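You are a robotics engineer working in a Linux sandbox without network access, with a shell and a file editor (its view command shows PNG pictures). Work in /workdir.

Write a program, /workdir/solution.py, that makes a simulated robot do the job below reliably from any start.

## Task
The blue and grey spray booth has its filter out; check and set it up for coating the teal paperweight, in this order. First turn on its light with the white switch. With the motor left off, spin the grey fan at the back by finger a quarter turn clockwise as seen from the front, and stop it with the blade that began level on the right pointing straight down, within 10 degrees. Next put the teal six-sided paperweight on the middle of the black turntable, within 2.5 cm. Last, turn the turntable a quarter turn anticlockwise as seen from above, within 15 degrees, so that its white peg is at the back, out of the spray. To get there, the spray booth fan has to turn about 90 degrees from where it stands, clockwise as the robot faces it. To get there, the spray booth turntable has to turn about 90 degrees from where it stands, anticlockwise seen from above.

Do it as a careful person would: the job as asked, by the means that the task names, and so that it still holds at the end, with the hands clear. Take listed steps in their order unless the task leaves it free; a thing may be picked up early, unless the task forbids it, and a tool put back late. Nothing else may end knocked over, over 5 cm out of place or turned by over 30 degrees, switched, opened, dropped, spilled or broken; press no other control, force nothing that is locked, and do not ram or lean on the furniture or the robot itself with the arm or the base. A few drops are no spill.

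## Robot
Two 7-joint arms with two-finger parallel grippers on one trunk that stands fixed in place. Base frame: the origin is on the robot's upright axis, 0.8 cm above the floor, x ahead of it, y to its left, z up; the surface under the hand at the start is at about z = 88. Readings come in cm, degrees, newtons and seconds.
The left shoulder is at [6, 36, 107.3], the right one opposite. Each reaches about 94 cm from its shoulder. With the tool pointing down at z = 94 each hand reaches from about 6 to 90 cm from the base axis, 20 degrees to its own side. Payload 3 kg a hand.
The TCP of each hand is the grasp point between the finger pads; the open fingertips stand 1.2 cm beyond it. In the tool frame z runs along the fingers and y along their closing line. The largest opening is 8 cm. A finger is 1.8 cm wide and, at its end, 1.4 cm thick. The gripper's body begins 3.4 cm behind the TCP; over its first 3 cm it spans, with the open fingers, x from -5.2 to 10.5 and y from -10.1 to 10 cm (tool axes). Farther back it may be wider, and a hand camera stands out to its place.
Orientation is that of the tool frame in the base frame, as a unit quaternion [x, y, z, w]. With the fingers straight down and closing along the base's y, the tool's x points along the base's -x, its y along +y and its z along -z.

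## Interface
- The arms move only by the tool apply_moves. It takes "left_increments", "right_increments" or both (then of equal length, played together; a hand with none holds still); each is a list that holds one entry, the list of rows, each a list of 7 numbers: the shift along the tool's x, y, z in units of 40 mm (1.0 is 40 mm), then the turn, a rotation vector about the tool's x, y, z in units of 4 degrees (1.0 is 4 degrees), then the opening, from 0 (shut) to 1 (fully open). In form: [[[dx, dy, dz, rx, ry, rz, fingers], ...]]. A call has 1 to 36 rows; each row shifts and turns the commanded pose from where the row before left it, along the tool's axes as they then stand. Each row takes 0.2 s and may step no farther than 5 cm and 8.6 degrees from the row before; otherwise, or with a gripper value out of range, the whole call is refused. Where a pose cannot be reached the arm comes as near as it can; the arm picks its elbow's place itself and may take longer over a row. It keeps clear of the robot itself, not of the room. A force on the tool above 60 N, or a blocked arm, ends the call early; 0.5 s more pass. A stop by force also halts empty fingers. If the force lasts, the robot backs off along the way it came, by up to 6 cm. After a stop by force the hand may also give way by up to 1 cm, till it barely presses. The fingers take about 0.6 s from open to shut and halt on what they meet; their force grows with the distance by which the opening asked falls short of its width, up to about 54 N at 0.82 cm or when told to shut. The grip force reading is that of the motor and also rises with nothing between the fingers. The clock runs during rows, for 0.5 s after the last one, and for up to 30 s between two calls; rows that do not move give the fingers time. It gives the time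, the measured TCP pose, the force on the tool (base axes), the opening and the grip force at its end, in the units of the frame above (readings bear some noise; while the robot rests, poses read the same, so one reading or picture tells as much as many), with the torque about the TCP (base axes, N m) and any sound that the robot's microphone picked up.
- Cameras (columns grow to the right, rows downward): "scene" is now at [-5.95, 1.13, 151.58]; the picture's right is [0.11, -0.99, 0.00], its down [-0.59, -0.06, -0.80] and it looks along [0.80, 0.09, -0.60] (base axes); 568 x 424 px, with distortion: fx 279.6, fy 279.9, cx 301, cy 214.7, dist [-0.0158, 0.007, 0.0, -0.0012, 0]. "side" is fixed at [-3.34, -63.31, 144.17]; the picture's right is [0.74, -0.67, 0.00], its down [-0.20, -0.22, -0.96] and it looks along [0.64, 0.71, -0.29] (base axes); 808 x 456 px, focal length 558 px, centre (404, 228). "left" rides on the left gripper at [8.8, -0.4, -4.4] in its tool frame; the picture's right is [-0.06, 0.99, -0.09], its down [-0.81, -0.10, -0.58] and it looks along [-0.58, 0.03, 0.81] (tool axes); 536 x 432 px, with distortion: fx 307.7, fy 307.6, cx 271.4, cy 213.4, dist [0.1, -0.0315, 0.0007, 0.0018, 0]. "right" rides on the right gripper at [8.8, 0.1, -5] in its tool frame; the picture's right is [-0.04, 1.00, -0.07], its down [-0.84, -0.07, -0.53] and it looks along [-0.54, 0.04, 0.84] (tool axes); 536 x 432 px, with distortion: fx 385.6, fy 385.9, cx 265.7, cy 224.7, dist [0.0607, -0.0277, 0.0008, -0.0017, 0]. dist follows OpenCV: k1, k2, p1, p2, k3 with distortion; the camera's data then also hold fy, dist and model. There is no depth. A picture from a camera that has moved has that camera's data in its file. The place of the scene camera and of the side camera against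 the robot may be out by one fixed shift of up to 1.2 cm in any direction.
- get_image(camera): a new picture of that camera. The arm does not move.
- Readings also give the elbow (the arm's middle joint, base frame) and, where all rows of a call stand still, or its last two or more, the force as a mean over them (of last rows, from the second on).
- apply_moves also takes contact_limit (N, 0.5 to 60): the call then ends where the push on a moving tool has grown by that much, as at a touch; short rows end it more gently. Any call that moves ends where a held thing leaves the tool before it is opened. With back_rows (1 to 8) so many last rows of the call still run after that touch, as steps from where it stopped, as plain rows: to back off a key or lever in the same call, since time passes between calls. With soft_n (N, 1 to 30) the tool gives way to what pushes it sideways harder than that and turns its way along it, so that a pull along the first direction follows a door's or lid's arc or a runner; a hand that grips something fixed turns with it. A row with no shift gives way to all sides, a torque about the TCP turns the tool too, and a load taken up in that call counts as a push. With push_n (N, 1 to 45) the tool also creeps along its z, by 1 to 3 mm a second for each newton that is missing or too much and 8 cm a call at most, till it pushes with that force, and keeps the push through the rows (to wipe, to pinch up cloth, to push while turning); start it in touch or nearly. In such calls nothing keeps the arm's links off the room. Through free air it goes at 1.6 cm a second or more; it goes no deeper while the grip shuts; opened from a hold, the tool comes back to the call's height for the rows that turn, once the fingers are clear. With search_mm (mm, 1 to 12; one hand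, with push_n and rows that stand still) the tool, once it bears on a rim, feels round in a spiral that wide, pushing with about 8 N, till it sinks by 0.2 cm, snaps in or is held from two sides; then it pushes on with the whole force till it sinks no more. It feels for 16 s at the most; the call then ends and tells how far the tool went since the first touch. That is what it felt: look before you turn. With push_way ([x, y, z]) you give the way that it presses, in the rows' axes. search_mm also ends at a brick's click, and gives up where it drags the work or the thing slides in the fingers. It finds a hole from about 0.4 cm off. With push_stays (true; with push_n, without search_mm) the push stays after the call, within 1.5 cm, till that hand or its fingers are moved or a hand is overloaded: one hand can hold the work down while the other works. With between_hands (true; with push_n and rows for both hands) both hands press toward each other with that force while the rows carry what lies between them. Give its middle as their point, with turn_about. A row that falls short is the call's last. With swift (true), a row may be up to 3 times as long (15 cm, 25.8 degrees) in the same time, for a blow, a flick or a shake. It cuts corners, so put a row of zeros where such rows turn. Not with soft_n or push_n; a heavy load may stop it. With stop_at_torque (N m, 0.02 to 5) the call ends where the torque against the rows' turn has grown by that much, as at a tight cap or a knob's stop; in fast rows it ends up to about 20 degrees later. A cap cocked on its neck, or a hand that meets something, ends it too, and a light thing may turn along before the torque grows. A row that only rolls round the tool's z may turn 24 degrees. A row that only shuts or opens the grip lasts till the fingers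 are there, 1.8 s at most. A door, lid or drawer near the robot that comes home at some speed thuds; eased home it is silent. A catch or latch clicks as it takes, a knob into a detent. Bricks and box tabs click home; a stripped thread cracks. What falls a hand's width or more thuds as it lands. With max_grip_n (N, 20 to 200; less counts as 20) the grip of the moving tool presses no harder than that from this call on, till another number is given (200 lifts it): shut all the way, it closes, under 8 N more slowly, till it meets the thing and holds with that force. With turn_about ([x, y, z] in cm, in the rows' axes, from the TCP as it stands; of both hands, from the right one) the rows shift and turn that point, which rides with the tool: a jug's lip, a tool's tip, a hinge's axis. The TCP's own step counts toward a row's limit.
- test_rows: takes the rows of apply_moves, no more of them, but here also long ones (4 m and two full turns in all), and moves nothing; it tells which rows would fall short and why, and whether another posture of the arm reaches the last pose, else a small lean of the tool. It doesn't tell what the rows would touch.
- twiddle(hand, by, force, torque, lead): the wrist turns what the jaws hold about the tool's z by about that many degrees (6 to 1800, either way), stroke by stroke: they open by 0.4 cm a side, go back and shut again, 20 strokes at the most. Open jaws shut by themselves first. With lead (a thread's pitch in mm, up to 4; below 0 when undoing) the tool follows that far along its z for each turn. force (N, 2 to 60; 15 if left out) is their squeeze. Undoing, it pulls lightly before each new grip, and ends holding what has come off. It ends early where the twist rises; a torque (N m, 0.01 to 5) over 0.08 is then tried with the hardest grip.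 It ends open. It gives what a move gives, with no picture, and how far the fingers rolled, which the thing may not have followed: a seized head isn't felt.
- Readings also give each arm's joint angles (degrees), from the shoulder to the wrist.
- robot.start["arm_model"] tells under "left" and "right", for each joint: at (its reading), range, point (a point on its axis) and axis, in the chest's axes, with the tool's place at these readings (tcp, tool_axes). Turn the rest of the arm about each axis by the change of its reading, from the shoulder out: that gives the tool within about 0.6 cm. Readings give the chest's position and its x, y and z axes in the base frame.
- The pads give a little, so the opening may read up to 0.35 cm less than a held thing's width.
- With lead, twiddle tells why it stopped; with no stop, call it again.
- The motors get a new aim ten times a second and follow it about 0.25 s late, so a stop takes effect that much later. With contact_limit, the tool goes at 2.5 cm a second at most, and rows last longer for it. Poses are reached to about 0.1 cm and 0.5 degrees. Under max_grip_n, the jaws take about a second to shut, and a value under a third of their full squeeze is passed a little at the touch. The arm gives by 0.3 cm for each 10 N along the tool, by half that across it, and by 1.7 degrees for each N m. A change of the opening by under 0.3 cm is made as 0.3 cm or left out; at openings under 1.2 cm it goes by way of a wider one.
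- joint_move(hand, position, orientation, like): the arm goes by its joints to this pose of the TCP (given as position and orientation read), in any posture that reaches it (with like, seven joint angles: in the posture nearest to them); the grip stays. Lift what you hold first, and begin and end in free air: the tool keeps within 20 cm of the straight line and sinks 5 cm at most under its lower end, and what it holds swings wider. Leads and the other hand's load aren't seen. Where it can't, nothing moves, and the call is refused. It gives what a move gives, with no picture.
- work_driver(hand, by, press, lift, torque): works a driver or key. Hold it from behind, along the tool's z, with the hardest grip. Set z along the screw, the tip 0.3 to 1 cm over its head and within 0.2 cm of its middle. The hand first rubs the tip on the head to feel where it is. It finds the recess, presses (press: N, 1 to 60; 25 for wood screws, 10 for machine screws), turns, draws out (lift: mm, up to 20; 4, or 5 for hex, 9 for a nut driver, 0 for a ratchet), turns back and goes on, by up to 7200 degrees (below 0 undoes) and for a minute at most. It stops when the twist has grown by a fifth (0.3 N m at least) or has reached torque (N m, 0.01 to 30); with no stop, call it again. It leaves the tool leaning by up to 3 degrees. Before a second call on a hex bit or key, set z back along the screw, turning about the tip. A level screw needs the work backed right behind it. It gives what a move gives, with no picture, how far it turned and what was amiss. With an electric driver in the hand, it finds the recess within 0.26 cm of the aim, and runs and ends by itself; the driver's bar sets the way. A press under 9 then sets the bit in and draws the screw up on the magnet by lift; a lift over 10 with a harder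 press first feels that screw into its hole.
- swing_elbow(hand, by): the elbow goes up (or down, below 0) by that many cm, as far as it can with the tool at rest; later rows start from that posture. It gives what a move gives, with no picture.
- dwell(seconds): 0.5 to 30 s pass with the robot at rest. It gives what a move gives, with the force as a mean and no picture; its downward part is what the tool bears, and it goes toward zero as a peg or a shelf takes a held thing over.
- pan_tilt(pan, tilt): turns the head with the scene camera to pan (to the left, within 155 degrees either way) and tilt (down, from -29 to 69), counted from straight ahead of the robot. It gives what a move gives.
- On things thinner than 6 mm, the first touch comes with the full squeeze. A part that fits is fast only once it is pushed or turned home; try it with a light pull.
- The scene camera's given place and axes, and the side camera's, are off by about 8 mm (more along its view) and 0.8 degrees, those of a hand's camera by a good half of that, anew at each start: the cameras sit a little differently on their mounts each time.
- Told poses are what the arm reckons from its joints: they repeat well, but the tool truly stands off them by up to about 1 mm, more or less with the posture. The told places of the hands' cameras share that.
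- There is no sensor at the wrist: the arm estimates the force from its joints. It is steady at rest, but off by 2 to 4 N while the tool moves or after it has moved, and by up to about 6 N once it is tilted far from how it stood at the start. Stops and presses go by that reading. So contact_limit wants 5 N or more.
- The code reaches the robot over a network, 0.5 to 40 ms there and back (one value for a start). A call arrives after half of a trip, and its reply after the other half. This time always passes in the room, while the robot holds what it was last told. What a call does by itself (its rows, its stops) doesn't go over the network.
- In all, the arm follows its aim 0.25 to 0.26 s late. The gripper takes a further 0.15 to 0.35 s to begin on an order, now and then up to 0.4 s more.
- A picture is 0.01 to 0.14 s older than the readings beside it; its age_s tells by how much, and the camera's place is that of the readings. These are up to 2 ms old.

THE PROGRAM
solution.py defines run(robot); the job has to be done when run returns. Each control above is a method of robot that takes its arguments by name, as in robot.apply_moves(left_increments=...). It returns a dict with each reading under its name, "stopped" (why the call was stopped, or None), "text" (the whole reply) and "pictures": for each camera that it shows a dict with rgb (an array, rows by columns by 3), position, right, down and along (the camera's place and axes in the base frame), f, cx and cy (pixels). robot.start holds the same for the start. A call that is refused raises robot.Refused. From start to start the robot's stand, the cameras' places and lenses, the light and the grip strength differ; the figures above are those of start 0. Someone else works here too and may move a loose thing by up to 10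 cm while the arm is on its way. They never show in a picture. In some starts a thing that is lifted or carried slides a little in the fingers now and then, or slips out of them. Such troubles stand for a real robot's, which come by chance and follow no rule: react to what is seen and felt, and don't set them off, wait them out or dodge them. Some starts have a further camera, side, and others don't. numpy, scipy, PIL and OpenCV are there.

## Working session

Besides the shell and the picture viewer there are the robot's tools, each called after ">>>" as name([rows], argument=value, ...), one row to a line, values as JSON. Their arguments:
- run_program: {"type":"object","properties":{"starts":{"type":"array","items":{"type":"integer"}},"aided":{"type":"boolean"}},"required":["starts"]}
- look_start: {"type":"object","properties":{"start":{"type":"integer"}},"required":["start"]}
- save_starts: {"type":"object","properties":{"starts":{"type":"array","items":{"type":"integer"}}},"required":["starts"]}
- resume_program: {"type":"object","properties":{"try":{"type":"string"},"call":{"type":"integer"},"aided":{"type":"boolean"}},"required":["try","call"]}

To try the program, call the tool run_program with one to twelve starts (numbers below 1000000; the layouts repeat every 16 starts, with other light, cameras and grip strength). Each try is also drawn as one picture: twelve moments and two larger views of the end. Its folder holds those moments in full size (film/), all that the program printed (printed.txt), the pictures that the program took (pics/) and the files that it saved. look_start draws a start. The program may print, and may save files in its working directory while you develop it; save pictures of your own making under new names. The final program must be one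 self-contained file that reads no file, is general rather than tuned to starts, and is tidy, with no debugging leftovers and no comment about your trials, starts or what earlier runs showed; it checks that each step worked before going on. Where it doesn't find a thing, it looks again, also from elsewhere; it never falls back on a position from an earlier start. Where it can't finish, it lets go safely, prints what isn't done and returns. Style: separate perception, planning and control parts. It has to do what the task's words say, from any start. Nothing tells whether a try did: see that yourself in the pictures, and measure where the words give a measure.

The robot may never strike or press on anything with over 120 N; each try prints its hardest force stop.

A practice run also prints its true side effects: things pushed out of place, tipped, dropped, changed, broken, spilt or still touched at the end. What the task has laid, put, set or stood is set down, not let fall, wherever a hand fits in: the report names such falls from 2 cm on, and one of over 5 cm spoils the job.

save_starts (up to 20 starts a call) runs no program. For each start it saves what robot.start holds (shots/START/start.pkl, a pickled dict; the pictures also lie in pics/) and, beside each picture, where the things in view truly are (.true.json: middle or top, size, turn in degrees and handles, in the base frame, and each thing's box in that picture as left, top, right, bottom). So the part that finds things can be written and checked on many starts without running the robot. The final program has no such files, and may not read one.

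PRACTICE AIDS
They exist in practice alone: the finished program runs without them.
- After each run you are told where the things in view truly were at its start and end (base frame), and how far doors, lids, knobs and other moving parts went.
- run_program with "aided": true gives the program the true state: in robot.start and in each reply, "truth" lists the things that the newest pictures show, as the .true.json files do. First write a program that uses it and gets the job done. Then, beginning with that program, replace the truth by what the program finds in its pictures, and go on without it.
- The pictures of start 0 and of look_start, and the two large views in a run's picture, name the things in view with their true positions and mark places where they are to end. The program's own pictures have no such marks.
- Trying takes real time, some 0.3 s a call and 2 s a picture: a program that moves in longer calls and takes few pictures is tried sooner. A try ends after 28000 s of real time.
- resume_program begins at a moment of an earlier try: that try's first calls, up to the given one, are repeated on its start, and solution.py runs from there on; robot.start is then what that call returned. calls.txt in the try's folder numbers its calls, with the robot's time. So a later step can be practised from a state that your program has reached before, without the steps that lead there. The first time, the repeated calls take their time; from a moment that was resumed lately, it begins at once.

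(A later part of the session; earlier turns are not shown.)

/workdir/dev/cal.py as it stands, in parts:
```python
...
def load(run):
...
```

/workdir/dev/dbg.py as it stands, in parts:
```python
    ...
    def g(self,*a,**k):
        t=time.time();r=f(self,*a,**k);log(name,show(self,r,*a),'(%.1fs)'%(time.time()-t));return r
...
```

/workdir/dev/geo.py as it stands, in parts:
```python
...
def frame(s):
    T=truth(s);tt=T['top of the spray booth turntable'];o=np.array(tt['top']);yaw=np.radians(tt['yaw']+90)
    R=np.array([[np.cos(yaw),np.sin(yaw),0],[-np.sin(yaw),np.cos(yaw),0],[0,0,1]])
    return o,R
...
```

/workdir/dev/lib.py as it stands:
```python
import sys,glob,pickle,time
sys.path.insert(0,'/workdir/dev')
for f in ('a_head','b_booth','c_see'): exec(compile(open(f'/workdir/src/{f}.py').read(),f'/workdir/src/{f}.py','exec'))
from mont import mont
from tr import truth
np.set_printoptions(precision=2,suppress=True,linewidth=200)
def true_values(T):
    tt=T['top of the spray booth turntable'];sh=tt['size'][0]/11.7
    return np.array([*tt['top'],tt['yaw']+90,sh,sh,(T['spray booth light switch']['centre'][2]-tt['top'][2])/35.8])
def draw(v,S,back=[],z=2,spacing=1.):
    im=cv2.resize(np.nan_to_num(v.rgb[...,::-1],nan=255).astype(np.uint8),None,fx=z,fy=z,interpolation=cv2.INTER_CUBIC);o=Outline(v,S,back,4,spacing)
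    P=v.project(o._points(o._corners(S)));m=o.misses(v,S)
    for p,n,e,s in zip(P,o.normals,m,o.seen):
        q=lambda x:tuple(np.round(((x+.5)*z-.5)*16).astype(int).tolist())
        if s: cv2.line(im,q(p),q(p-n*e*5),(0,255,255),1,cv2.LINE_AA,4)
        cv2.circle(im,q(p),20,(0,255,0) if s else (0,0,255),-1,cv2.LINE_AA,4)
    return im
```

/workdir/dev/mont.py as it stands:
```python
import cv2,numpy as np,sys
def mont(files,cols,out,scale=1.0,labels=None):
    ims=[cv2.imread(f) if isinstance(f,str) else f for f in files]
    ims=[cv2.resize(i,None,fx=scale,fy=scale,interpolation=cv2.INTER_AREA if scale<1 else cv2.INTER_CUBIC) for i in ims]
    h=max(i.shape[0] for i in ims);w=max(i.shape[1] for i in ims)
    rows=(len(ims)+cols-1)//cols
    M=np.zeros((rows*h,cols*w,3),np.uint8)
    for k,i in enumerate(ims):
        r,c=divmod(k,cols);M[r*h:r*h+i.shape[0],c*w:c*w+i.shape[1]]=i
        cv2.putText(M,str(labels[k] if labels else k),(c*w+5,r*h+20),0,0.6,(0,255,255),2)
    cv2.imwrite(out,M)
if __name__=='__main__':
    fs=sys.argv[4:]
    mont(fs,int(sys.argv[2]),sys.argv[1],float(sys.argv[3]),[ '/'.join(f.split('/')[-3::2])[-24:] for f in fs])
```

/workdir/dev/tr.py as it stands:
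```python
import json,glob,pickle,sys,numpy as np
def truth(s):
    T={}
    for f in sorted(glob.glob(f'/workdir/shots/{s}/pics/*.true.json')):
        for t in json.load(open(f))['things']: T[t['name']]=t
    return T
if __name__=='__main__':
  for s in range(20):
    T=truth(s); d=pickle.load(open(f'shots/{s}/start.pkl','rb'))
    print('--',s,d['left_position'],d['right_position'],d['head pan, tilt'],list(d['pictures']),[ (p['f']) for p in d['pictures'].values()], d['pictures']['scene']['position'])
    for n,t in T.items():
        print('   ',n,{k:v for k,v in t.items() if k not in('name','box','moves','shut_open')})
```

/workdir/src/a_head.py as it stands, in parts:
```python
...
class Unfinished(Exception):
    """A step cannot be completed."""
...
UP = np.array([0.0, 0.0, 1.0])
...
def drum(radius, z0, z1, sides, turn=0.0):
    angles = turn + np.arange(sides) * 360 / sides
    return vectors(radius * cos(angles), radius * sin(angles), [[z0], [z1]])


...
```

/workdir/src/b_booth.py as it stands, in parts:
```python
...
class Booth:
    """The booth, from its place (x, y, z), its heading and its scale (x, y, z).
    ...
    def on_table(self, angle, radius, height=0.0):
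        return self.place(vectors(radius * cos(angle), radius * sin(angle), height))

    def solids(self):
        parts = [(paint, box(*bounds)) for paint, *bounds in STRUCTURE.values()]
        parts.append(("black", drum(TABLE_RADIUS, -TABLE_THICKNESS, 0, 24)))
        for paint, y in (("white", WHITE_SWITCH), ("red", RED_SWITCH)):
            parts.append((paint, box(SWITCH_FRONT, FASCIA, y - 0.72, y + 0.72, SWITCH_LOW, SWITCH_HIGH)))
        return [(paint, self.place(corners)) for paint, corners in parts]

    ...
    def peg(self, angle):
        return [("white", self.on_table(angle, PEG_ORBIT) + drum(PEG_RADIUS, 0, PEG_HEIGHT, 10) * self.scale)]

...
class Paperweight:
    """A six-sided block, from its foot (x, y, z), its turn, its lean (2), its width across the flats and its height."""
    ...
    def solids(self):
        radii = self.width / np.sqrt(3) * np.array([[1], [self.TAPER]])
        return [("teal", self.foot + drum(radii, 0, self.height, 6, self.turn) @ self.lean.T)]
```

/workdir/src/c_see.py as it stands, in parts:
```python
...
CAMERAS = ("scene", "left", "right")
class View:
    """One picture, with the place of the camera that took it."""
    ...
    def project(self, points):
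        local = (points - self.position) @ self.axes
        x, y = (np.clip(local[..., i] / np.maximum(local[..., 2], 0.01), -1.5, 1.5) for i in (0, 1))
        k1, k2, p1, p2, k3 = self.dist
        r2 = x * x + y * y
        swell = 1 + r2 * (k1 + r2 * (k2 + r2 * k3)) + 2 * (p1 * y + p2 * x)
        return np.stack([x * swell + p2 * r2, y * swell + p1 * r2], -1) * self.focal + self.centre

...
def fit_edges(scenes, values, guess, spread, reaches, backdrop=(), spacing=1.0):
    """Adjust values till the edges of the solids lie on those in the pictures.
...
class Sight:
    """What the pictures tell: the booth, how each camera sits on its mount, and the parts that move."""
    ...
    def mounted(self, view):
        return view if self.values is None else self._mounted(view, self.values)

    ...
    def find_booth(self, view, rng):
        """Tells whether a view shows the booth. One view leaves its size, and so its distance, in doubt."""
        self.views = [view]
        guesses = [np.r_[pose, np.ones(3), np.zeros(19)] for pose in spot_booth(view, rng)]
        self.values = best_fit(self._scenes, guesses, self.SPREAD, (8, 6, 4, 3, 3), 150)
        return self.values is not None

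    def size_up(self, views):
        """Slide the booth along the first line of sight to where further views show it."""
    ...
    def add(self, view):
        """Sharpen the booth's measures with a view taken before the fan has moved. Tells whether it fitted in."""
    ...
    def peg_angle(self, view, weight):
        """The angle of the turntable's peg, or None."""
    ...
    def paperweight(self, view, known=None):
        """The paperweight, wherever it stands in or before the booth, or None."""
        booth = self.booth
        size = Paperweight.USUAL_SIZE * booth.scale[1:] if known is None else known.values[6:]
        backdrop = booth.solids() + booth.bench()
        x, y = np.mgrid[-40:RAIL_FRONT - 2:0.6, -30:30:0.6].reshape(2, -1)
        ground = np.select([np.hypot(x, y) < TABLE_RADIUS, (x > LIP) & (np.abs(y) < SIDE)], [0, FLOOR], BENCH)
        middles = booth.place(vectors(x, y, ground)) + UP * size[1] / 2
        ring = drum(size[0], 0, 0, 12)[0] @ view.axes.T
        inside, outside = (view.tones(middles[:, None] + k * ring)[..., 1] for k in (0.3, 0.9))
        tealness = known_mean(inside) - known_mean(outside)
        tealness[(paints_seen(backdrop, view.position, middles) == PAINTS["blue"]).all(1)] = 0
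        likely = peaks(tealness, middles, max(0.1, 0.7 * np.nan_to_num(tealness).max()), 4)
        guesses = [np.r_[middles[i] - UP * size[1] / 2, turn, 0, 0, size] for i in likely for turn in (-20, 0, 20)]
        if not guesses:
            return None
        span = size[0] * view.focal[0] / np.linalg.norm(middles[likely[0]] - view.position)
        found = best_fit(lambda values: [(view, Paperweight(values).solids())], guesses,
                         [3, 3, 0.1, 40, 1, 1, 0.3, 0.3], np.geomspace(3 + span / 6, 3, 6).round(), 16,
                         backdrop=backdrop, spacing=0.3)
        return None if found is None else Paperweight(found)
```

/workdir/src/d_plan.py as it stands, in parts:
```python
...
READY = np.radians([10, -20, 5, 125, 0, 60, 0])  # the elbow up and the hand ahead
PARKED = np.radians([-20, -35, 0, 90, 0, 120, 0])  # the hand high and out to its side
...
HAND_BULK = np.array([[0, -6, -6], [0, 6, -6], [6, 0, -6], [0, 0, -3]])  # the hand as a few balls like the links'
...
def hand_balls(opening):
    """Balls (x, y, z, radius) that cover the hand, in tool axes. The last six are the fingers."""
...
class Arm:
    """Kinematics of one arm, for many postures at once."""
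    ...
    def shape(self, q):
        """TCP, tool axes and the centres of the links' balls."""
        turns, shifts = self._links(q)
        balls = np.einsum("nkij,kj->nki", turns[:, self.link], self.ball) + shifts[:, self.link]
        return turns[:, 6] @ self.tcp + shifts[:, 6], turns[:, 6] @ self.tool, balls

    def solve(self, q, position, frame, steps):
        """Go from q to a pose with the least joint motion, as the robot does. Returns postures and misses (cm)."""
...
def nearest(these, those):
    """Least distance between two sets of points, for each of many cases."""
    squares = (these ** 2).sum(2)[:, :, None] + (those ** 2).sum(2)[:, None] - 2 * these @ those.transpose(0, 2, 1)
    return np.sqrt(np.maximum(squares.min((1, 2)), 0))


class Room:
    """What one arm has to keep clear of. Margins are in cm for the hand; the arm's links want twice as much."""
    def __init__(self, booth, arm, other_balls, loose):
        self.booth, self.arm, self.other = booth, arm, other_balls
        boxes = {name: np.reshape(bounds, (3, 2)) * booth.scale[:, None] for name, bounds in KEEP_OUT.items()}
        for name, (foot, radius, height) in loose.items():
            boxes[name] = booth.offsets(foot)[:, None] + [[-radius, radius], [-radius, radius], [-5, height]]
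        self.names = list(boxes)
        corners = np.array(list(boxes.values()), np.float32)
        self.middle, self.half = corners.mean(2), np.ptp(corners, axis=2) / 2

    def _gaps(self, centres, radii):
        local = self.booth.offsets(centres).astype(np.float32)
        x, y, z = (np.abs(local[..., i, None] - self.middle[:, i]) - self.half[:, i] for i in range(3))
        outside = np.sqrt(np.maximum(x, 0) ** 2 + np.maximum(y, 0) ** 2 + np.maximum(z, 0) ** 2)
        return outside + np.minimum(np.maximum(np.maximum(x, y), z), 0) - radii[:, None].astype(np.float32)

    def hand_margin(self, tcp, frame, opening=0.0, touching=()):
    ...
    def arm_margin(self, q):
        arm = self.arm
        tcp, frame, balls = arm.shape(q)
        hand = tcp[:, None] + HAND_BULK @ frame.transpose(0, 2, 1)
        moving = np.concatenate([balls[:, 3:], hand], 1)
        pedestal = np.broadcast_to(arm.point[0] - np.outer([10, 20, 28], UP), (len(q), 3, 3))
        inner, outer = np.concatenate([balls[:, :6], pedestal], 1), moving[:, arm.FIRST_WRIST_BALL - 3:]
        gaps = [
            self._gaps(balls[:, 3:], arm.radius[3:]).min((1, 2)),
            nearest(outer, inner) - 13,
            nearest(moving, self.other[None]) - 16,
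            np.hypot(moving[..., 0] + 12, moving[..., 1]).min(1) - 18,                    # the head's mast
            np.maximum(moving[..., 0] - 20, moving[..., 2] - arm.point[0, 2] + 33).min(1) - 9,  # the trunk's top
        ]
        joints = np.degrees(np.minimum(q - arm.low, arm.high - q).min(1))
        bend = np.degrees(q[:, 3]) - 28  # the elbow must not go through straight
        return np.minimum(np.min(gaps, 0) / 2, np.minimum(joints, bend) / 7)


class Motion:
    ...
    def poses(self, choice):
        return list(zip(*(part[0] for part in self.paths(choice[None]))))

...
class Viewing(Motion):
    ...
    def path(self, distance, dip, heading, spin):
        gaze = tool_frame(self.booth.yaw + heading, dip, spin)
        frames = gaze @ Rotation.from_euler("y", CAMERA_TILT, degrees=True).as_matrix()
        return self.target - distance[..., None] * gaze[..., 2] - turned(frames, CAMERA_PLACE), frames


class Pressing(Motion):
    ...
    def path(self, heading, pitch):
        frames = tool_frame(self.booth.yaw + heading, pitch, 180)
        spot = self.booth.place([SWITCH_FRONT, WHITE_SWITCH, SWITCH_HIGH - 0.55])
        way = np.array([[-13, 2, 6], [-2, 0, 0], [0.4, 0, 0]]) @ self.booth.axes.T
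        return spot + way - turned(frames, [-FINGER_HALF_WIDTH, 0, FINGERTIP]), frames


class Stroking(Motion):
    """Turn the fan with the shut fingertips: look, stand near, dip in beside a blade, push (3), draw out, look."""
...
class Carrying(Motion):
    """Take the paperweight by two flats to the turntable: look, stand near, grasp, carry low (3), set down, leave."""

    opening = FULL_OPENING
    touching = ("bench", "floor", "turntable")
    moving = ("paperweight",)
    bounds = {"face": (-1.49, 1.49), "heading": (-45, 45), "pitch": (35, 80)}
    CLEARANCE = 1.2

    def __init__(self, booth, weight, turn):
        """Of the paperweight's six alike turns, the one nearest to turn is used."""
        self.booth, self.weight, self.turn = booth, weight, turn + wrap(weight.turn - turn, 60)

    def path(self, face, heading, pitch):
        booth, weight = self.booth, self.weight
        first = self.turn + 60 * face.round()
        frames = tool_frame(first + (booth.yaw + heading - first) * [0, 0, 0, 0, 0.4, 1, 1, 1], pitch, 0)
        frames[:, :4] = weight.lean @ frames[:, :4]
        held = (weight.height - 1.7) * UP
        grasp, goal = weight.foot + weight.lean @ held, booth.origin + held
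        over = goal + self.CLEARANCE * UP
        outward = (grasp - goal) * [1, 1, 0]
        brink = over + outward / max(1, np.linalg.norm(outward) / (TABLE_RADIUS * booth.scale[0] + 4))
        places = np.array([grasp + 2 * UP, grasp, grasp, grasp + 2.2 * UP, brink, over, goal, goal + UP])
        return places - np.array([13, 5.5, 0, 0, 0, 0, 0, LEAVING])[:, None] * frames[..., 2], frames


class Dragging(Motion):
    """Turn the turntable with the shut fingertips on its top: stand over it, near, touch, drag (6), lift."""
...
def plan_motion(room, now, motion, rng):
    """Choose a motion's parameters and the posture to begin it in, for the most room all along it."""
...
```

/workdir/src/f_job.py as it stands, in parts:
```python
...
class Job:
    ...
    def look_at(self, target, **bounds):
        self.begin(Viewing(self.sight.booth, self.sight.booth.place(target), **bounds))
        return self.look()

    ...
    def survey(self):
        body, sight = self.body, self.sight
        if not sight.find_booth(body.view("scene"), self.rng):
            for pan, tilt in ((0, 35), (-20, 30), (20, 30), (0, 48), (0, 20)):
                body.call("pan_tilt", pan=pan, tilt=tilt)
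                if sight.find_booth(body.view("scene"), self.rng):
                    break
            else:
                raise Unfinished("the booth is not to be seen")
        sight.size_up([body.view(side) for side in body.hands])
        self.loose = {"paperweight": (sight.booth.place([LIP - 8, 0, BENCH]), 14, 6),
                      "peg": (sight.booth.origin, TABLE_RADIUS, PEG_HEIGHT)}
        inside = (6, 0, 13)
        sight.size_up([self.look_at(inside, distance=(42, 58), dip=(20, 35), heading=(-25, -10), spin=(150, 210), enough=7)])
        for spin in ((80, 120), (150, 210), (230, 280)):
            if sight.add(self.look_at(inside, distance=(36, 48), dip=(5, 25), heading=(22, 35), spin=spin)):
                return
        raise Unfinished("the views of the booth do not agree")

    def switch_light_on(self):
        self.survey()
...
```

```bash
cd /workdir && sed -i 's/known.values\[6:\]/known.size/' src/c_see.py; grep -v '^    [0-9]* \(jm\|img\)' runs/011_start6/log.txt | cut -c1-230; grep -v '^    [0-9]* ' runs/011_start12/log.txt | cut -c1-230
```

```text
find_booth True tt [ 58.87 -15.19  71.93] sw [ 54.04 -34.07 105.77] fan [ 81.52 -12.28  88.09] [7.328, 1.02, 1.032, 0.945, 0.0] L [0. 0. 0.] R [0. 0. 0.] (1.4s)
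size_up None tt [ 52.68 -14.59  77.97] sw [ 48.   -31.87 109.36] fan [ 73.62 -12.18  92.96] [6.582, 0.941, 0.948, 0.877, 0.0] L [ 0.1  -0.18 -0.35] R [-0.05  0.27  0.49] (2.5s)
plan Viewing right margin 6.13 [ 43.5   35.   -20.68 150.  ] [115. -31. -46. 131. -45.  93.  76.] by  (0.3s)
    4 mv left [48.53, 0.38, 128.04] [34.  1.  6. 87. -0. 92. 40.] F [0.0, -0.1, 0.3] op 0.0 t 6.0  
go True (9.6s)
    8 mv right [45.1, -53.15, 124.2] [-19. -24.  -4. 118.  -1.  86. -22.] F [0.6, 1.0, 0.1] op 0.0 t 12.4  
go True (12.7s)
size_up None tt [ 53.3  -14.83  77.87] sw [ 48.69 -32.2  108.94] fan [ 74.35 -12.27  92.71] [6.934, 0.947, 0.951, 0.868, -0.114] L [ 0.02 -0.    0.1 ] R [-0.03  0.22 -0.05] (3.2s)
plan Viewing right margin 1.42 [ 36.    25.    32.61 120.  ] [  -6.  -44.   23.  164. -154.   -6.   91.] by  (0.3s)
go True (14.0s)
add True tt [ 53.57 -14.57  77.88] sw [ 48.97 -31.99 109.  ] fan [ 74.72 -11.95  92.74] [7.062, 0.952, 0.953, 0.869, -0.092] L [0.19 0.18 0.29] R [0.08 0.34 0.01] (0.6s)
plan Pressing right margin 2.00 [-0.17 68.82] [ 41. -73. -21. 160. -30.  73.  28.] by  (0.7s)
go True (8.1s)
add True tt [ 53.65 -14.51  77.69] sw [ 49.05 -31.92 108.81] fan [ 74.79 -11.9   92.56] [7.055, 0.951, 0.952, 0.869, -0.046] L [0.22 0.17 0.4 ] R [0.14 0.27 0.17] (0.7s)
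    30 mv right [45.27, -32.39, 110.18] [ 43. -48. -36. 156. -37.  50.  26.] F [1.2, 0.3, 3.6] op 0.0 t 42.5  
    31 mv right [47.24, -32.13, 110.4] [ 45. -45. -38. 152. -37.  49.  26.] F [-3.5, -1.2, 4.5] op 0.0 t 45.6 stopped in row 13 (right hand): the force on the tool changed by as much as was asked; the commanded pose now lies on th
    32 mv right [34.1, -31.77, 116.03] [ 39. -73. -20. 161. -29.  72.  27.] F [1.5, -1.3, 2.2] op 0.0 t 47.6  
lightness 4.899261891841888 (0.0s)
lightness 4.521500468254089 (0.0s)
fan_angle (np.float64(-1.0929768353474762), -0.0) (0.1s)
seek_fan -1.0929768353474785 (0.6s)
plan Stroking right margin 0.23 [-20.86 -19.45  77.45   4.03  -2.86  -9.86   4.95   1.25] [  57.   24.  -12.  136. -119.   92.   71.] by -44.45351158232626 (3.5s)
plan Stroking left margin 0.80 [  6.62 -17.39 -66.27  -6.66  -0.38  14.17   5.11   1.44] [ 83.  50. -29.  95. -92.  83.  44.] by -44.45351158232626 (3.6s)
go True (11.6s)
go True (16.9s)
add True tt [ 53.52 -14.59  77.87] sw [ 48.83 -32.02 109.03] fan [ 74.73 -12.05  92.75] [6.834, 0.954, 0.954, 0.87, -0.206] L [ 0.02  0.19 -0.27] R [ 0.1   0.31 -0.11] (0.6s)
    51 mv left [68.52, -11.3, 98.4] [ 71.  58. -30.  80. -95.  75.  41.] F [-1.7, 0.6, 1.6] op 0.0 t 80.8  
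    52 mv left [73.17, -10.78, 98.31] [ 66.  63. -30.  70. -96.  71.  38.] F [0.4, 2.6, 1.3] op 0.0 t 83.7  
    53 mv left [73.71, -15.36, 97.4] [  66.   66.  -32.   68. -104.   62.   18.] F [-1.2, 0.6, 1.8] op 0.0 t 87.7  
    54 mv left [69.02, -15.52, 98.15] [  73.   59.  -33.   79. -105.   66.   21.] F [0.7, -0.9, 1.6] op 0.0 t 89.2  
    55 mv left [58.09, -16.83, 98.15] [  84.   51.  -31.   95. -102.   74.   22.] F [-0.5, -0.3, 1.2] op 0.0 t 90.7  
fan_angle (np.float64(21.43181634010614), 50.4) (0.1s)
seek_fan -50.568183659893855 (0.6s)
plan Stroking left margin 0.78 [  0.04 -10.21 -90.63  -3.58   3.68   0.07   5.14   1.04] [ 87.  53. -35.  92. -93.  70.  56.] by -39.431816340106145 (3.6s)
plan Stroking right margin 0.27 [-13.24 -23.02  61.61  -3.15  -3.92 -15.29   4.8    2.12] [  66.   26.  -23.  139. -131.   91.   71.] by -39.431816340106145 (3.5s)
go True (7.5s)
    58 mv left [69.05, -16.06, 98.26] [ 74.  61. -35.  76. -96.  63.  53.] F [-2.7, 2.9, 1.2] op 0.0 t 104.3  
    59 mv left [73.72, -15.47, 98.24] [ 67.  66. -35.  66. -96.  60.  51.] F [-2.3, 0.6, 1.3] op 0.0 t 107.2  
    60 mv left [74.06, -18.02, 94.39] [ 64.  68. -32.  62. -98.  50.  52.] F [-0.1, 0.7, 2.3] op 0.0 t 111.3  
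    61 mv left [69.35, -18.73, 95.12] [ 71.  62. -33.  73. -99.  53.  54.] F [-2.4, -0.1, 1.0] op 0.0 t 112.9  
    62 mv left [58.5, -20.09, 95.19] [ 83.  52. -32.  90. -98.  62.  57.] F [-2.2, -0.8, 2.3] op 0.0 t 114.4  
fan_angle (np.float64(-16.523553938810817), 89.1) (0.1s)
seek_fan -88.52355393881082 (0.5s)
paperweight None (0.0s)
plan Viewing left margin 4.00 [ 42.89  71.74  -0.39 174.56] [ 43.   6.  19. 105.  14.  73.  69.] by  (0.3s)
go True (8.6s)
paperweight [ 31.23 -16.44  75.69] turn 6.2 size [4.83 3.96] lean [-0.  0.] {'centre': [31.3, -16.4, 78.0], 'size': [4.7, 5.4, 4.3], 'yaw': 97.0, 'tilt': 0} (0.2s)
peg_angle (None, 0.0) (0.0s)
plan Viewing left margin 4.00 [31.69 61.06  0.91 48.22] [  37.   10.   23.  131. -110.   35.  -73.] by  (0.3s)
go True (7.7s)
peg_angle (np.float64(-89.4553116867847), 0.0) (0.0s)
plan Carrying left margin 0.04 [ -0.5  -10.41  64.77] [  76.    7.  -15.  146.  -33.    3. -139.] by  (1.7s)
plan Carrying right margin -0.02 [ -0.53 -29.03  62.26] [ 43. -16.  16. 161. -29.  49. -45.] by  (1.7s)
plan Carrying left margin 0.01 [ -0.53 -23.02  63.29] [  89.    8.  -28.  146.  -36.    0. -136.] by  (1.7s)
plan Carrying right margin -0.01 [ -0.5  -27.41  62.6 ] [ 39. -16.  20. 162. -27.  48. -47.] by  (1.7s)
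plan Carrying left margin 0.04 [ -0.52 -11.05  64.75] [  76.    7.  -14.  145.  -34.    3. -139.] by  (1.7s)
plan Carrying right margin -0.01 [ -0.52 -27.81  62.56] [ 41. -16.  19. 162. -28.  48. -47.] by  (1.7s)
go True (18.1s)
find_booth True tt [ 63.8   -7.31 105.37] sw [ 54.7  -23.87 141.35] fan [ 85.88 -10.02 122.56] [-7.016, 0.993, 1.0, 1.005, 0.01] L [0. 0. 0.] R [0. 0. 0.] (1.4s)
size_up None tt [ 67.55  -8.11 102.89] sw [ 57.83 -25.8  141.24] fan [ 91.22 -11.01 121.21] [-6.967, 1.064, 1.067, 1.071, -0.068] L [-0.23  0.19  0.26] R [ 0.32 -0.17  0.23] (2.7s)
plan Viewing right margin 7.00 [ 43.88  28.69 -12.7  182.38] [ 48.  -5.   2.  85. -25.  89.  70.] by  (0.3s)
go True (10.1s)
go True (6.8s)
size_up None tt [ 68.96  -7.75 101.13] sw [ 59.16 -25.85 140.25] fan [ 93.11 -10.55 119.82] [-6.619, 1.085, 1.089, 1.093, -0.065] L [0.05 0.16 1.07] R [ 0.34 -0.1   1.22] (3.1s)
plan Viewing right margin 4.00 [ 41.11  17.19  27.32 103.56] [ 30. -40.   9. 146. -69.  48.   4.] by  (0.3s)
go True (8.7s)
add True tt [ 68.85  -8.02 100.45] sw [ 58.97 -26.17 139.71] fan [ 93.09 -10.87 119.2 ] [-6.72, 1.09, 1.093, 1.097, -0.089] L [-0.   -0.26  1.27] R [ 0.11 -0.59  1.34] (0.6s)
plan Pressing right margin 2.00 [-4.06 70.  ] [ 14. -22.   7.  86.  -8.  99.  30.] by  (0.7s)
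go True (6.1s)
add True tt [ 68.94  -7.99 100.35] sw [ 59.02 -26.13 139.64] fan [ 93.19 -10.89 119.12] [-6.826, 1.09, 1.094, 1.097, -0.149] L [ 0.04 -0.24  1.37] R [ 0.18 -0.68  1.44] (0.6s)
lightness 4.984689309046819 (0.0s)
lightness 4.635187845963698 (0.0s)
fan_angle (np.float64(0.03287077469899668), 0.0) (0.1s)
seek_fan 0.03287077469899913 (0.5s)
plan Stroking right margin 1.30 [ -5.35 -12.31 128.59  -3.19   1.5    8.78   5.13   0.8 ] [  36.   17.   -8.   99. -131.   53.   77.] by -45.0164353873495 (3.6s)
go True (11.3s)
add True tt [ 68.85  -8.02 100.43] sw [ 58.98 -26.18 139.7 ] fan [ 93.09 -10.87 119.18] [-6.704, 1.09, 1.093, 1.097, -0.061] L [ 0.   -0.26  1.27] R [ 0.14 -0.68  1.36] (0.8s)
fan_angle (np.float64(25.21605048123979), 46.6) (0.1s)
seek_fan -46.7839495187602 (0.6s)
plan Stroking right margin 1.30 [ -2.02 -14.04 113.5   -3.54   0.87   2.5    5.12   2.1 ] [  30.   19.    0.   98. -136.   54.   71.] by -43.2160504812398 (3.7s)
go True (4.1s)
fan_angle (np.float64(-19.066459278374676), 91.1) (0.1s)
seek_fan -91.06645927837468 (0.5s)
paperweight None (0.0s)
plan Viewing right margin 4.00 [ 42.53  65.5    0.02 130.96] [ 33.   5.  23.  73. -16. 123.  13.] by  (0.3s)
go True (6.1s)
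paperweight [43.58 -3.95 97.68] turn -7.9 size [5.42 4.85] lean [-0.01  0.  ] {'centre': [43.6, -3.9, 100.4], 'size': [5.4, 6.2, 5.1], 'yaw': 83.0, 'tilt': 0} (0.2s)
peg_angle (np.float64(-90.35985313756125), 0.0) (0.0s)
plan Carrying right margin 2.00 [ -0.5  -14.71  55.4 ] [ 35.   6.  25. 103. -29.  95. -48.] by  (1.8s)
go True (4.7s)
```

```bash
cd /workdir && cat > dev/pl.py <<'E'
from lib import *
exec(compile(open('/workdir/src/d_plan.py').read(),'d_plan','exec'))
def setup(s):
    d=pickle.load(open(f'/workdir/shots/{s}/start.pkl','rb'));T=truth(s);b=Booth(true_values(T));A={k:Arm(d,k) for k in('left','right')};pw=T['dull resin paperweight']
    wv=np.r_[pw['centre'][:2],pw['foot_top_z'][0],pw['yaw']-90,0,0,pw['size'][0],pw['size'][2]]
    def room(side,loose):
        tcp,fr,balls=A['left' if side=='right' else 'right'].shape(PARKED[None]);return Room(b,A[side],np.r_[balls[0],tcp+HAND_BULK@fr[0].T],loose)
    return d,b,wv,room
def why(room,m,P):
    q=P.posture[None];arm=room.arm
    for p,R in m.poses(P.choice):
        q,miss=arm.solve(q,p[None],R[None],8);balls=hand_balls(m.opening);g=room._gaps((p+balls[:,:3]@R.T)[None],balls[:,3])[0];g[-6:,np.isin(room.names,m.touching)]=99
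        i,j=np.unravel_index(g.argmin(),g.shape);tcp,frame,B=arm.shape(q);ga=room._gaps(B[:,3:],arm.radius[3:])[0];k,l=np.unravel_index(ga.argmin(),ga.shape)
        moving=np.concatenate([B[:,3:],tcp[:,None]+HAND_BULK@frame.transpose(0,2,1)],1);ped=np.broadcast_to(arm.point[0]-np.outer([10,20,28],UP),(1,3,3))
        print('     ',np.degrees(q[0]).round(),'miss %.2f hand %.2f'%(miss[0],g.min()),balls[i],room.names[j],'| arm %.2f link %.1f'%(room.arm_margin(q)[0],ga.min()),k+3,room.names[l],'self %.1f'%(nearest(moving[:,12:],np.concatenate([B[:,:6],ped],1))[0]-13),'lim %.0f'%np.degrees(np.minimum(q-arm.low,arm.high-q).min()))
E
cat > /tmp/y.py <<'E'
import sys;sys.path.insert(0,'/workdir/dev')
from pl import *
d,b,wv,room=setup(6);rng=np.random.default_rng(0);print(np.degrees([room('right',{}).arm.low,room('right',{}).arm.high]))
for side in('right','left'):
    r=room(side,{'peg':(b.on_table(-90,8.3),1,3)});m=Carrying(b,Paperweight(wv),b.yaw);P=plan_motion(r,PARKED,m,rng);print(P);why(r,m,P)
    m=Stroking(b,0,-45);P=plan_motion(r,PARKED,m,rng);print(P);why(r,m,P)
E
OMP_NUM_THREADS=1 python /tmp/y.py
```

```text
[[-164.  -99. -164.    6. -164.  -33. -209.]
 [ 164.   99.  164.  174.  164.  179.  119.]]
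Plan(margin=np.float64(0.21461952239939563), side='right', choice=array([ -0.61, -30.13,  60.44]), posture=array([ 1.07, -0.26, -0.02,  2.79, -0.61,  0.92, -0.71]))
      [ 61. -15.  -1. 160. -35.  53. -41.] miss 0.00 hand 8.19 [ 0.  -7.4 -7.4  2.9] things on the left | arm 1.99 link 9.8 18 things on the left self 12.1 lim 14
      [ 55.   0.  -4. 161. -51.  38. -30.] miss 0.00 hand 8.96 [-1.4  -9.5  -4.05  0.7 ] floor | arm 1.30 link 8.6 19 things on the left self 10.4 lim 13
      [ 52.  11.  -8. 159. -65.  31. -21.] miss 0.00 hand 4.00 [-1.4  -9.5  -4.05  0.7 ] floor | arm 0.21 link 8.6 20 things on the left self 9.3 lim 15
      [ 52.   6.  -7. 161. -60.  33. -26.] miss 0.00 hand 6.18 [-1.4  -9.5  -4.05  0.7 ] floor | arm 0.70 link 9.6 20 things on the left self 9.3 lim 13
      [ 47.  10. -12. 152. -70.  28. -39.] miss 0.00 hand 5.93 [-1.4  -9.5  -4.05  0.7 ] turntable | arm 2.52 link 9.0 17 fascia self 13.6 lim 22
      [ 39.  22. -16. 135. -77.  16. -58.] miss 0.00 hand 2.05 [0.  4.7 0.3 1. ] peg | arm 0.22 link 0.4 17 fascia self 22.3 lim 39
      [ 40.  24. -16. 134. -79.  15. -55.] miss 0.00 hand 2.00 [0.  4.7 0.3 1. ] peg | arm 0.61 link 1.2 17 fascia self 22.5 lim 40
      [ 41.   8. -12. 143. -65.  23. -68.] miss 0.00 hand 5.09 [  0.   -5.5 -12.    3. ] fascia | arm 0.22 link 0.4 19 fascia self 19.3 lim 31
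Plan(margin=np.float64(0.44953322410583496), side='right', choice=array([-17.39, -23.84,  64.06,   1.24,  -3.67, -10.5 ,   4.87,   0.98]), posture=array([ 1.49,  0.55, -0.73,  2.4 , -2.05,  1.46,  1.19]))
      [  86.   31.  -42.  137. -118.   84.   68.] miss 0.00 hand 2.11 [ 1.4  -9.5  -4.05  0.7 ] roof | arm 2.60 link 8.1 17 fascia self 17.8 lim 37
      [  74.   43.  -42.  118. -121.   73.   67.] miss 0.00 hand 2.11 [ 1.4  -9.5  -4.05  0.7 ] roof | arm 1.28 link 2.6 17 fascia self 27.7 lim 43
      [  69.   47.  -41.  109. -121.   69.   66.] miss 0.00 hand 0.45 [-1.4  -6.33 -4.05  0.7 ] over duct | arm 0.45 link 0.9 14 fascia self 32.2 lim 43
      [  69.   49.  -43.  111. -123.   71.   63.] miss 0.00 hand 0.52 [-1.4   9.5  -4.05  0.7 ] fan | arm 0.54 link 1.1 14 fascia self 31.5 lim 41
      [  70.   51.  -45.  111. -124.   73.   60.] miss 0.00 hand 0.53 [-1.4   9.5  -4.05  0.7 ] fan | arm 0.83 link 1.7 14 fascia self 31.1 lim 40
      [  69.   54.  -46.  111. -124.   75.   56.] miss 0.00 hand 0.57 [-1.4   9.5  -4.05  0.7 ] fan | arm 1.10 link 2.2 13 fascia self 31.0 lim 40
      [  76.   49.  -47.  121. -124.   79.   57.] miss 0.00 hand 2.35 [ 1.4   9.5  -4.05  0.7 ] right rail | arm 1.87 link 3.7 20 turntable self 26.2 lim 40
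      [  88.   40.  -48.  140. -119.   88.   59.] miss 0.00 hand 4.23 [ 1.4  -9.5  -4.05  0.7 ] roof | arm 2.06 link 5.2 20 floor self 15.9 lim 34
Plan(margin=np.float64(0.2789905071258545), side='left', choice=array([ -0.54, -11.85,  63.13]), posture=array([ 1.56,  0.12, -0.5 ,  2.56, -0.62,  0.02, -2.37]))
      [  90.    7.  -29.  146.  -35.    1. -136.] miss 0.00 hand 9.03 [ 0.  -7.4 -7.4  2.9] things on the left | arm 3.50 link 7.7 16 things on the left self 18.8 lim 28
      [  86.   26.  -25.  138.  -32.  -10. -135.] miss 0.00 hand 9.19 [-1.4  -9.5  -4.05  0.7 ] floor | arm 0.30 link 0.6 16 things on the left self 23.3 lim 23
      [  82.   36.  -22.  131.  -30.  -13. -135.] miss 0.00 hand 4.14 [-1.4  -9.5  -4.05  0.7 ] floor | arm 0.28 link 1.0 16 things on the left self 25.9 lim 20
      [  81.   32.  -21.  132.  -32.  -11. -135.] miss 0.00 hand 6.32 [-1.4  -9.5  -4.05  0.7 ] floor | arm 0.51 link 1.0 16 things on the left self 25.8 lim 22
      [  77.   34.  -23.  125.  -24.   -2. -129.] miss 0.00 hand 6.10 [-1.4  -9.5  -4.05  0.7 ] turntable | arm 1.71 link 3.4 15 things on the left self 30.1 lim 31
      [  72.   44.  -25.  107.  -12.   15. -118.] miss 0.00 hand 1.31 [0.  4.7 0.3 1. ] peg | arm 0.28 link 0.6 20 fascia self 34.3 lim 48
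      [  72.   45.  -25.  106.  -12.   14. -118.] miss 0.00 hand 1.25 [0.  4.7 0.3 1. ] peg | arm 0.68 link 1.4 20 fascia self 34.4 lim 47
      [  79.   32.  -30.  114.  -15.   20. -116.] miss 0.00 hand 4.75 [  0.   -5.5 -12.    3. ] fascia | arm 0.33 link 0.7 19 fascia self 33.4 lim 53
Plan(margin=np.float64(0.8305432200431824), side='left', choice=array([ 18.17,   3.07, -46.77,   5.44,  -6.05,  -5.07,   4.82,   2.8 ]), posture=array([ 1.3 ,  0.87, -0.37,  1.65, -1.43,  1.12,  0.05]))
      [ 75.  50. -21.  94. -82.  64.   3.] miss 0.00 hand 1.80 [-1.4  -9.5  -4.05  0.7 ] turntable | arm 2.91 link 6.3 18 turntable self 33.6 lim 49
      [ 65.  59. -23.  79. -83.  57.  -3.] miss 0.00 hand 1.80 [-1.4  -9.5  -4.05  0.7 ] turntable | arm 1.98 link 4.0 12 left eaves self 34.5 lim 40
      [ 60.  64. -23.  70. -82.  55.  -7.] miss 0.00 hand 1.07 [-1.4   9.5  -4.05  0.7 ] fan | arm 0.89 link 1.8 11 fascia self 34.8 lim 35
      [ 61.  64. -24.  71. -82.  60.  -2.] miss 0.00 hand 0.96 [-1.4   9.5  -4.05  0.7 ] fan | arm 1.17 link 2.3 12 left wall self 34.8 lim 35
      [ 62.  65. -25.  70. -80.  65.   1.] miss 0.00 hand 0.91 [-1.4   9.5  -4.05  0.7 ] fan | arm 1.45 link 2.9 11 fascia self 34.8 lim 34
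      [ 63.  67. -26.  68. -79.  70.   4.] miss 0.00 hand 0.83 [-1.4  -6.33 -4.05  0.7 ] under duct | arm 1.55 link 3.1 20 peg self 34.8 lim 32
      [ 68.  63. -26.  77. -79.  73.   8.] miss 0.00 hand 2.09 [-1.4  -9.5  -4.05  0.7 ] turntable | arm 1.73 link 3.5 19 peg self 34.6 lim 36
      [ 78.  54. -24.  92. -77.  80.  14.] miss 0.00 hand 1.97 [-1.4  -9.5  -4.05  0.7 ] turntable | arm 2.19 link 5.5 18 turntable self 33.8 lim 45
```

```bash
cd /workdir && python - <<'E'
d=open('src/d_plan.py').read()
d=d.replace("        self.names = list(boxes)\n","        self.names = [*boxes, \"trunk\", \"mast\"]\n")
d=d.replace('''        return outside + np.minimum(np.maximum(np.maximum(x, y), z), 0) - radii[:, None].astype(np.float32)
''','''        boxes = outside + np.minimum(np.maximum(np.maximum(x, y), z), 0)
        x, y, z = np.split(centres.astype(np.float32), 3, axis=-1)
        trunk, mast = np.maximum(x - 21, z - float(self.arm.point[0, 2]) + 32), np.hypot(x + 12, y) - 13
        return np.concatenate([boxes, trunk, mast], -1) - radii[:, None].astype(np.float32)
''')
d=d.replace('''            np.hypot(moving[..., 0] + 12, moving[..., 1]).min(1) - 18,                    # the head's mast
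            np.maximum(moving[..., 0] - 20, moving[..., 2] - arm.point[0, 2] + 33).min(1) - 9,  # the trunk's top
''','')
d=d.replace('''bounds = {"face": (-1.49, 1.49), "heading": (-45, 45), "pitch": (35, 80)}''','''bounds = {"face": (-2.49, 2.49), "heading": (-60, 60), "pitch": (28, 75)}''')
open('src/d_plan.py','w').write(d)
E
cat > dev/t6.py <<'E'
from pl import *
for s in map(int,sys.argv[1:]):
    d,b,wv,room=setup(s);rng=np.random.default_rng(s);out=[]
    for dx,dy,t in((0,0,0),(-5,8,25),(-5,-8,-25),(3,-10,10),(3,10,-10)):
        w=wv.copy();w[:3]+=b.axes@[dx,dy,0];w[3]+=t;o=''
        for side in('right','left'):
            r=room(side,{'peg':(b.on_table(-90,8.3),1,3)});m=Carrying(b,Paperweight(w),b.yaw);P=plan_motion(r,READY,m,rng);o+='%s%.1f(%d %d %d) '%(side[0],P.margin,*P.choice.round())
            if P.margin>1.1:break
        out.append(o)
    for by in(90,-10):
        o=''
        for side in('right','left'):
            r=room(side,{'pw':(b.origin,3.2,5),**{i:(b.on_table(a,8.3),1.5,3) for i,a in enumerate(np.linspace(-by,0,5))}});m=Dragging(b,by);P=plan_motion(r,READY,m,rng);o+='%s%.1f '%(side[0],P.margin)
        out.append(o)
    print(s,'| '.join(out),flush=True)
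E
export OMP_NUM_THREADS=1; (python dev/t6.py 0 1 2 3 4 5 6 7 > dev/a.txt 2>&1 &  python dev/t6.py 8 9 10 11 12 13 14 15 > dev/b.txt 2>&1; wait); cat dev/a.txt dev/b.txt
```

```text
0 r2.0(-1 -24 55) | r2.0(-1 -24 56) | r2.0(-1 -24 56) | r2.0(-1 -24 51) | r2.0(0 -24 51) | r1.8 l1.7 | r2.0 l2.0 
1 r2.0(-1 -33 47) | r1.7(0 -24 56) | r2.0(-1 -31 45) | r2.0(-1 -30 45) | r2.0(1 -29 45) | r1.5 l1.5 | r2.0 l2.0 
2 r2.0(-1 -23 55) | r2.0(0 -5 55) | r2.0(-1 -23 55) | r2.0(-1 -18 51) | r2.0(0 -18 54) | r2.0 l1.9 | r2.0 l2.0 
3 r2.0(-1 -29 51) | r2.0(-1 -29 51) | r2.0(-1 -29 52) | r2.0(-1 -29 49) | r2.0(1 -29 50) | r1.5 l1.5 | r2.0 l2.0 
4 r2.0(-1 -25 52) | r2.0(-1 -23 55) | r2.0(-1 -26 52) | r2.0(-1 -20 47) | r2.0(0 -18 50) | r2.0 l2.0 | r2.0 l2.0 
5 r2.0(-1 -23 52) | r2.0(-1 -20 51) | r2.0(-1 -21 53) | r2.0(-1 -18 50) | r2.0(0 -16 51) | r2.0 l2.0 | r2.0 l2.0 
6 r1.8(-1 -29 43) | r0.9(-1 -2 58) l0.8(2 2 61) | r1.9(-1 -30 40) | r1.2(-1 -35 34) | r1.1(0 -46 49) | r1.4 l1.5 | r2.0 l2.0 
7 r2.0(-1 -21 55) | r2.0(0 -7 48) | r2.0(-1 -20 55) | r2.0(-1 -16 50) | r2.0(0 -15 51) | r2.0 l2.0 | r2.0 l2.0 
8 r2.0(-1 -24 53) | r2.0(0 -6 61) | r2.0(-1 -24 53) | r2.0(-1 -18 51) | r2.0(0 -17 51) | r2.0 l2.0 | r2.0 l2.0 
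9 r2.0(-1 -26 53) | r2.0(-1 -25 51) | r2.0(-1 -25 53) | r2.0(-1 -25 49) | r2.0(0 -25 50) | r1.7 l1.7 | r2.0 l2.0 
10 r1.7(-1 -41 49) | r1.4(0 -22 48) | r1.8(-1 -29 43) | r2.0(-1 -41 44) | r1.3(0 -25 57) | r1.4 l1.4 | r2.0 l2.0 
11 r2.0(-1 -23 55) | r2.0(0 -24 49) | r2.0(-1 -23 55) | r2.0(-1 -24 51) | r2.0(0 -24 52) | r1.8 l1.7 | r2.0 l2.0 
12 r2.0(-1 -22 56) | r2.0(-1 -20 54) | r2.0(-1 -20 56) | r2.0(-1 -15 51) | r2.0(0 -15 51) | r2.0 l2.0 | r2.0 l2.0 
13 r2.0(-1 -30 54) | r2.0(-1 -30 52) | r2.0(-1 -30 53) | r2.0(-1 -30 49) | r2.0(1 -30 48) | r1.5 l1.5 | r2.0 l2.0 
14 r2.0(-1 -31 51) | r2.0(-1 -31 49) | r2.0(-1 -31 51) | r2.0(-1 -31 47) | r2.0(1 -33 50) | r1.4 l1.4 | r2.0 l2.0 
15 r2.0(0 -25 53) | r1.7(0 -18 58) | r2.0(-1 -25 55) | r2.0(-1 -25 51) | r2.0(1 -25 51) | r1.7 l1.7 | r2.0 l2.0 
```

```bash
cd /workdir && python - <<'E'
f=open('src/f_job.py').read()
i=f.index("        inside = (6, 0, 13)");j=f.index("        raise Unfinished(\"the views")
f=f[:i]+'''        inside = (6, 0, 13)
        self.hand = body.hands["left"]
        sight.size_up([self.look_at(inside, distance=(38, 58), dip=(15, 35), heading=(-30, -10), spin=(200, 260), enough=7)])
        self.hand = body.hands["right"]
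        for spin in ((80, 130), (150, 210), (230, 280)):
            if sight.add(self.look_at(inside, distance=(26, 50), dip=(5, 30), heading=(15, 40), spin=spin)):
                return
'''+f[j:]
open('src/f_job.py','w').write(f)
E
cat > /tmp/p.py <<'E'
import sys;sys.path.insert(0,'/workdir/dev')
from lib import *
for run in ('007_start12','007_start7','007_start14','007_start6'):
    D=[pickle.load(open(f,'rb')) for f in sorted(glob.glob(f'/workdir/runs/{run}/v*.pkl'))];T={t['name']:t for t in D[0]['truth']}
    V=[View(c,D[0]['pictures'][c]) for c in CAMERAS]+[View(*list(d['pictures'].items())[0]) for d in D[1:]]
    S=Sight();S.find_booth(V[0],np.random.default_rng(0));S.size_up(V[1:4]);S.add(V[7]);b=S.booth;pw=T['dull resin paperweight']
    print(run,S.values[:7]-true_values(T),pw['size'],'bench',(pw['foot_top_z'][0]-true_values(T)[2])/true_values(T)[6])
    W=[S.mounted(v) for v in V[-4:-2]]
    w=S.paperweight(W[1]);print(' single',w.foot-b.origin,w.size)
    def sc(x):
        Paperweight.TAPER=x[8];return [(v,Paperweight(x[:8]).solids()) for v in W]
    g=np.r_[w.foot,w.turn,0,0,w.size,.88];x,c=fit_edges(sc,g,g,[3,3,.05,40,.1,.1,1,1,.1],(6,4,3,3),b.solids(),.3);print(' two',x[:3]-b.origin,x[6:],c.ravel());Paperweight.TAPER=.88
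    g=np.r_[S.peg_angle(W[1],w),8.3,.6,3]
    def sc(x): return [(v,[('white',b.on_table(x[0],x[1])+drum(x[2],0,x[3],10)*b.scale)]) for v in W]
    print(' peg',*fit_edges(sc,g,g,[5,1,.3,1],(8,4,3,3),b.solids(),.25)[:1])
E
OMP_NUM_THREADS=1 python /tmp/p.py
```

```text
007_start12 [-0.54 -0.33  0.44  0.42 -0.   -0.    0.  ] [5.4, 6.2, 5.1] bench -2.465816326530615
 single [ 0.04  0.61 -0.01] [5.42 4.99]
 two [ 0.11  0.54 -0.  ] [5.32 4.62 0.92] [90 94 93 94]/workdir/src/c_see.py:97: RuntimeWarning: invalid value encountered in cast
  counts = 1 + (np.linalg.norm(corners[edges[:, 0]] - corners[edges[:, 1]], axis=1) / spacing).astype(int)
Traceback (most recent call last):
  File "/tmp/p.py", line 15, in <module>
    print(' peg',*fit_edges(sc,g,g,[5,1,.3,1],(8,4,3,3),b.solids(),.25)[:1])
                  ~~~~~~~~~^^^^^^^^^^^^^^^^^^^^^^^^^^^^^^^^^^^^^^^^^^^^
  File "/workdir/src/c_see.py", line 154, in fit_edges
    outlines = [Outline(view, solids, list(backdrop), reach, spacing) for view, solids in scenes(values)]
                ~~~~~~~^^^^^^^^^^^^^^^^^^^^^^^^^^^^^^^^^^^^^^^^^^^^^^
  File "/workdir/src/c_see.py", line 98, in __init__
    self.ends = np.repeat(edges, counts, axis=0)
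                ~~~~~~~~~^^^^^^^^^^^^^^^^^^^^^^^
ValueError: repeats may not contain negative values.
```

```bash
cd /workdir && cat > /tmp/p.py <<'E'
import sys;sys.path.insert(0,'/workdir/dev')
from lib import *
ims=[]
for run in ('007_start12','007_start7','007_start14','007_start6'):
    D=[pickle.load(open(f,'rb')) for f in sorted(glob.glob(f'/workdir/runs/{run}/v*.pkl'))];T={t['name']:t for t in D[0]['truth']}
    V=[View(c,D[0]['pictures'][c]) for c in CAMERAS]+[View(*list(d['pictures'].items())[0]) for d in D[1:]]
    S=Sight();S.find_booth(V[0],np.random.default_rng(0));S.size_up(V[1:4]);print(S.add(V[7]));b=S.booth;pw=T['dull resin paperweight']
    print(run,S.values[:7]-true_values(T),pw['size'],'bench',(pw['foot_top_z'][0]-true_values(T)[2])/true_values(T)[6])
    W=[S.mounted(v) for v in V[-4:-2]]
    w=S.paperweight(W[1]);print(' single',w.foot-b.origin,w.size)
    def sc(x):
        Paperweight.TAPER=x[8];return [(v,Paperweight(x[:8]).solids()) for v in W]
    g=np.r_[w.foot,w.turn,0,0,w.size,.88];x,c=fit_edges(sc,g,g,[3,3,.05,40,.1,.1,1,1,.1],(6,4,3,3),b.solids(),.3);print(' two',x[:3]-b.origin,x[6:],c.ravel());Paperweight.TAPER=.88
    print([S.peg_angle(v,w) for v in W]);g=np.r_[-90,8.3,.6,3]
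    def sc(x): return [(v,[('white',b.on_table(x[0],x[1])+drum(x[2],0,x[3],10)*b.scale)]) for v in W]
    print(' peg',*fit_edges(sc,g,g,[5,1,.3,1],(8,4,3,3),b.solids(),.25)[:1])
    for v in W:
        c=v.project(b.on_table(-90,8.3,1));ims.append(cv2.getRectSubPix(draw(v,b.peg(-90),b.solids(),3,.25),(300,300),tuple((3*c).tolist())))
mont(ims,4,'/workdir/dev/m1.png')
E
OMP_NUM_THREADS=1 python /tmp/p.py
```

```text
True
007_start12 [-0.54 -0.33  0.44  0.42 -0.   -0.    0.  ] [5.4, 6.2, 5.1] bench -2.465816326530615
 single [ 0.04  0.61 -0.01] [5.42 4.99]
 two [ 0.11  0.54 -0.  ] [5.32 4.62 0.92] [90 94 93 94]
[np.float64(-84.30595585722172), None]
 peg [-87.17   7.86   0.68   3.15]
True
007_start7 [-0.09  0.01  0.1   0.48 -0.    0.    0.  ] [5.0, 5.8, 4.2] bench -2.4433234421364953
 single [-0.17  0.14 -0.01] [5.   4.27]
 two [ 0.04  0.01 -0.01] [5.06 3.57 0.91] [60 60 60 60]
[np.float64(-89.27599935262589), np.float64(-89.56170777241313)]
 peg [-89.1    8.21   0.68   2.88]
True
007_start14 [-0.07 -0.06  0.05 -0.54 -0.    0.    0.  ] [4.9, 5.6, 4.3] bench -2.468965517241385
 single [-0.04  0.21 -0.  ] [4.78 4.46]
 two [-0.01  0.13  0.  ] [4.84 3.82 0.92] [83 83 83 83]
[np.float64(-90.22484695783665), np.float64(-90.18540653881216)]
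 peg [-89.93   8.26   0.67   2.75]
True
007_start6 [ 0.29 -0.23 -0.26 -0.01  0.    0.01  0.01] [4.7, 5.4, 4.3] bench -2.433009708737857
 single [-0.21  0.41 -0.  ] [4.78 3.96]
 two [-0.28  0.46  0.  ] [4.66 3.88 0.93] [79 80 80 81]
[None, np.float64(-90.16816229669041)]
 peg [-90.81   8.27   0.7    3.13]
```

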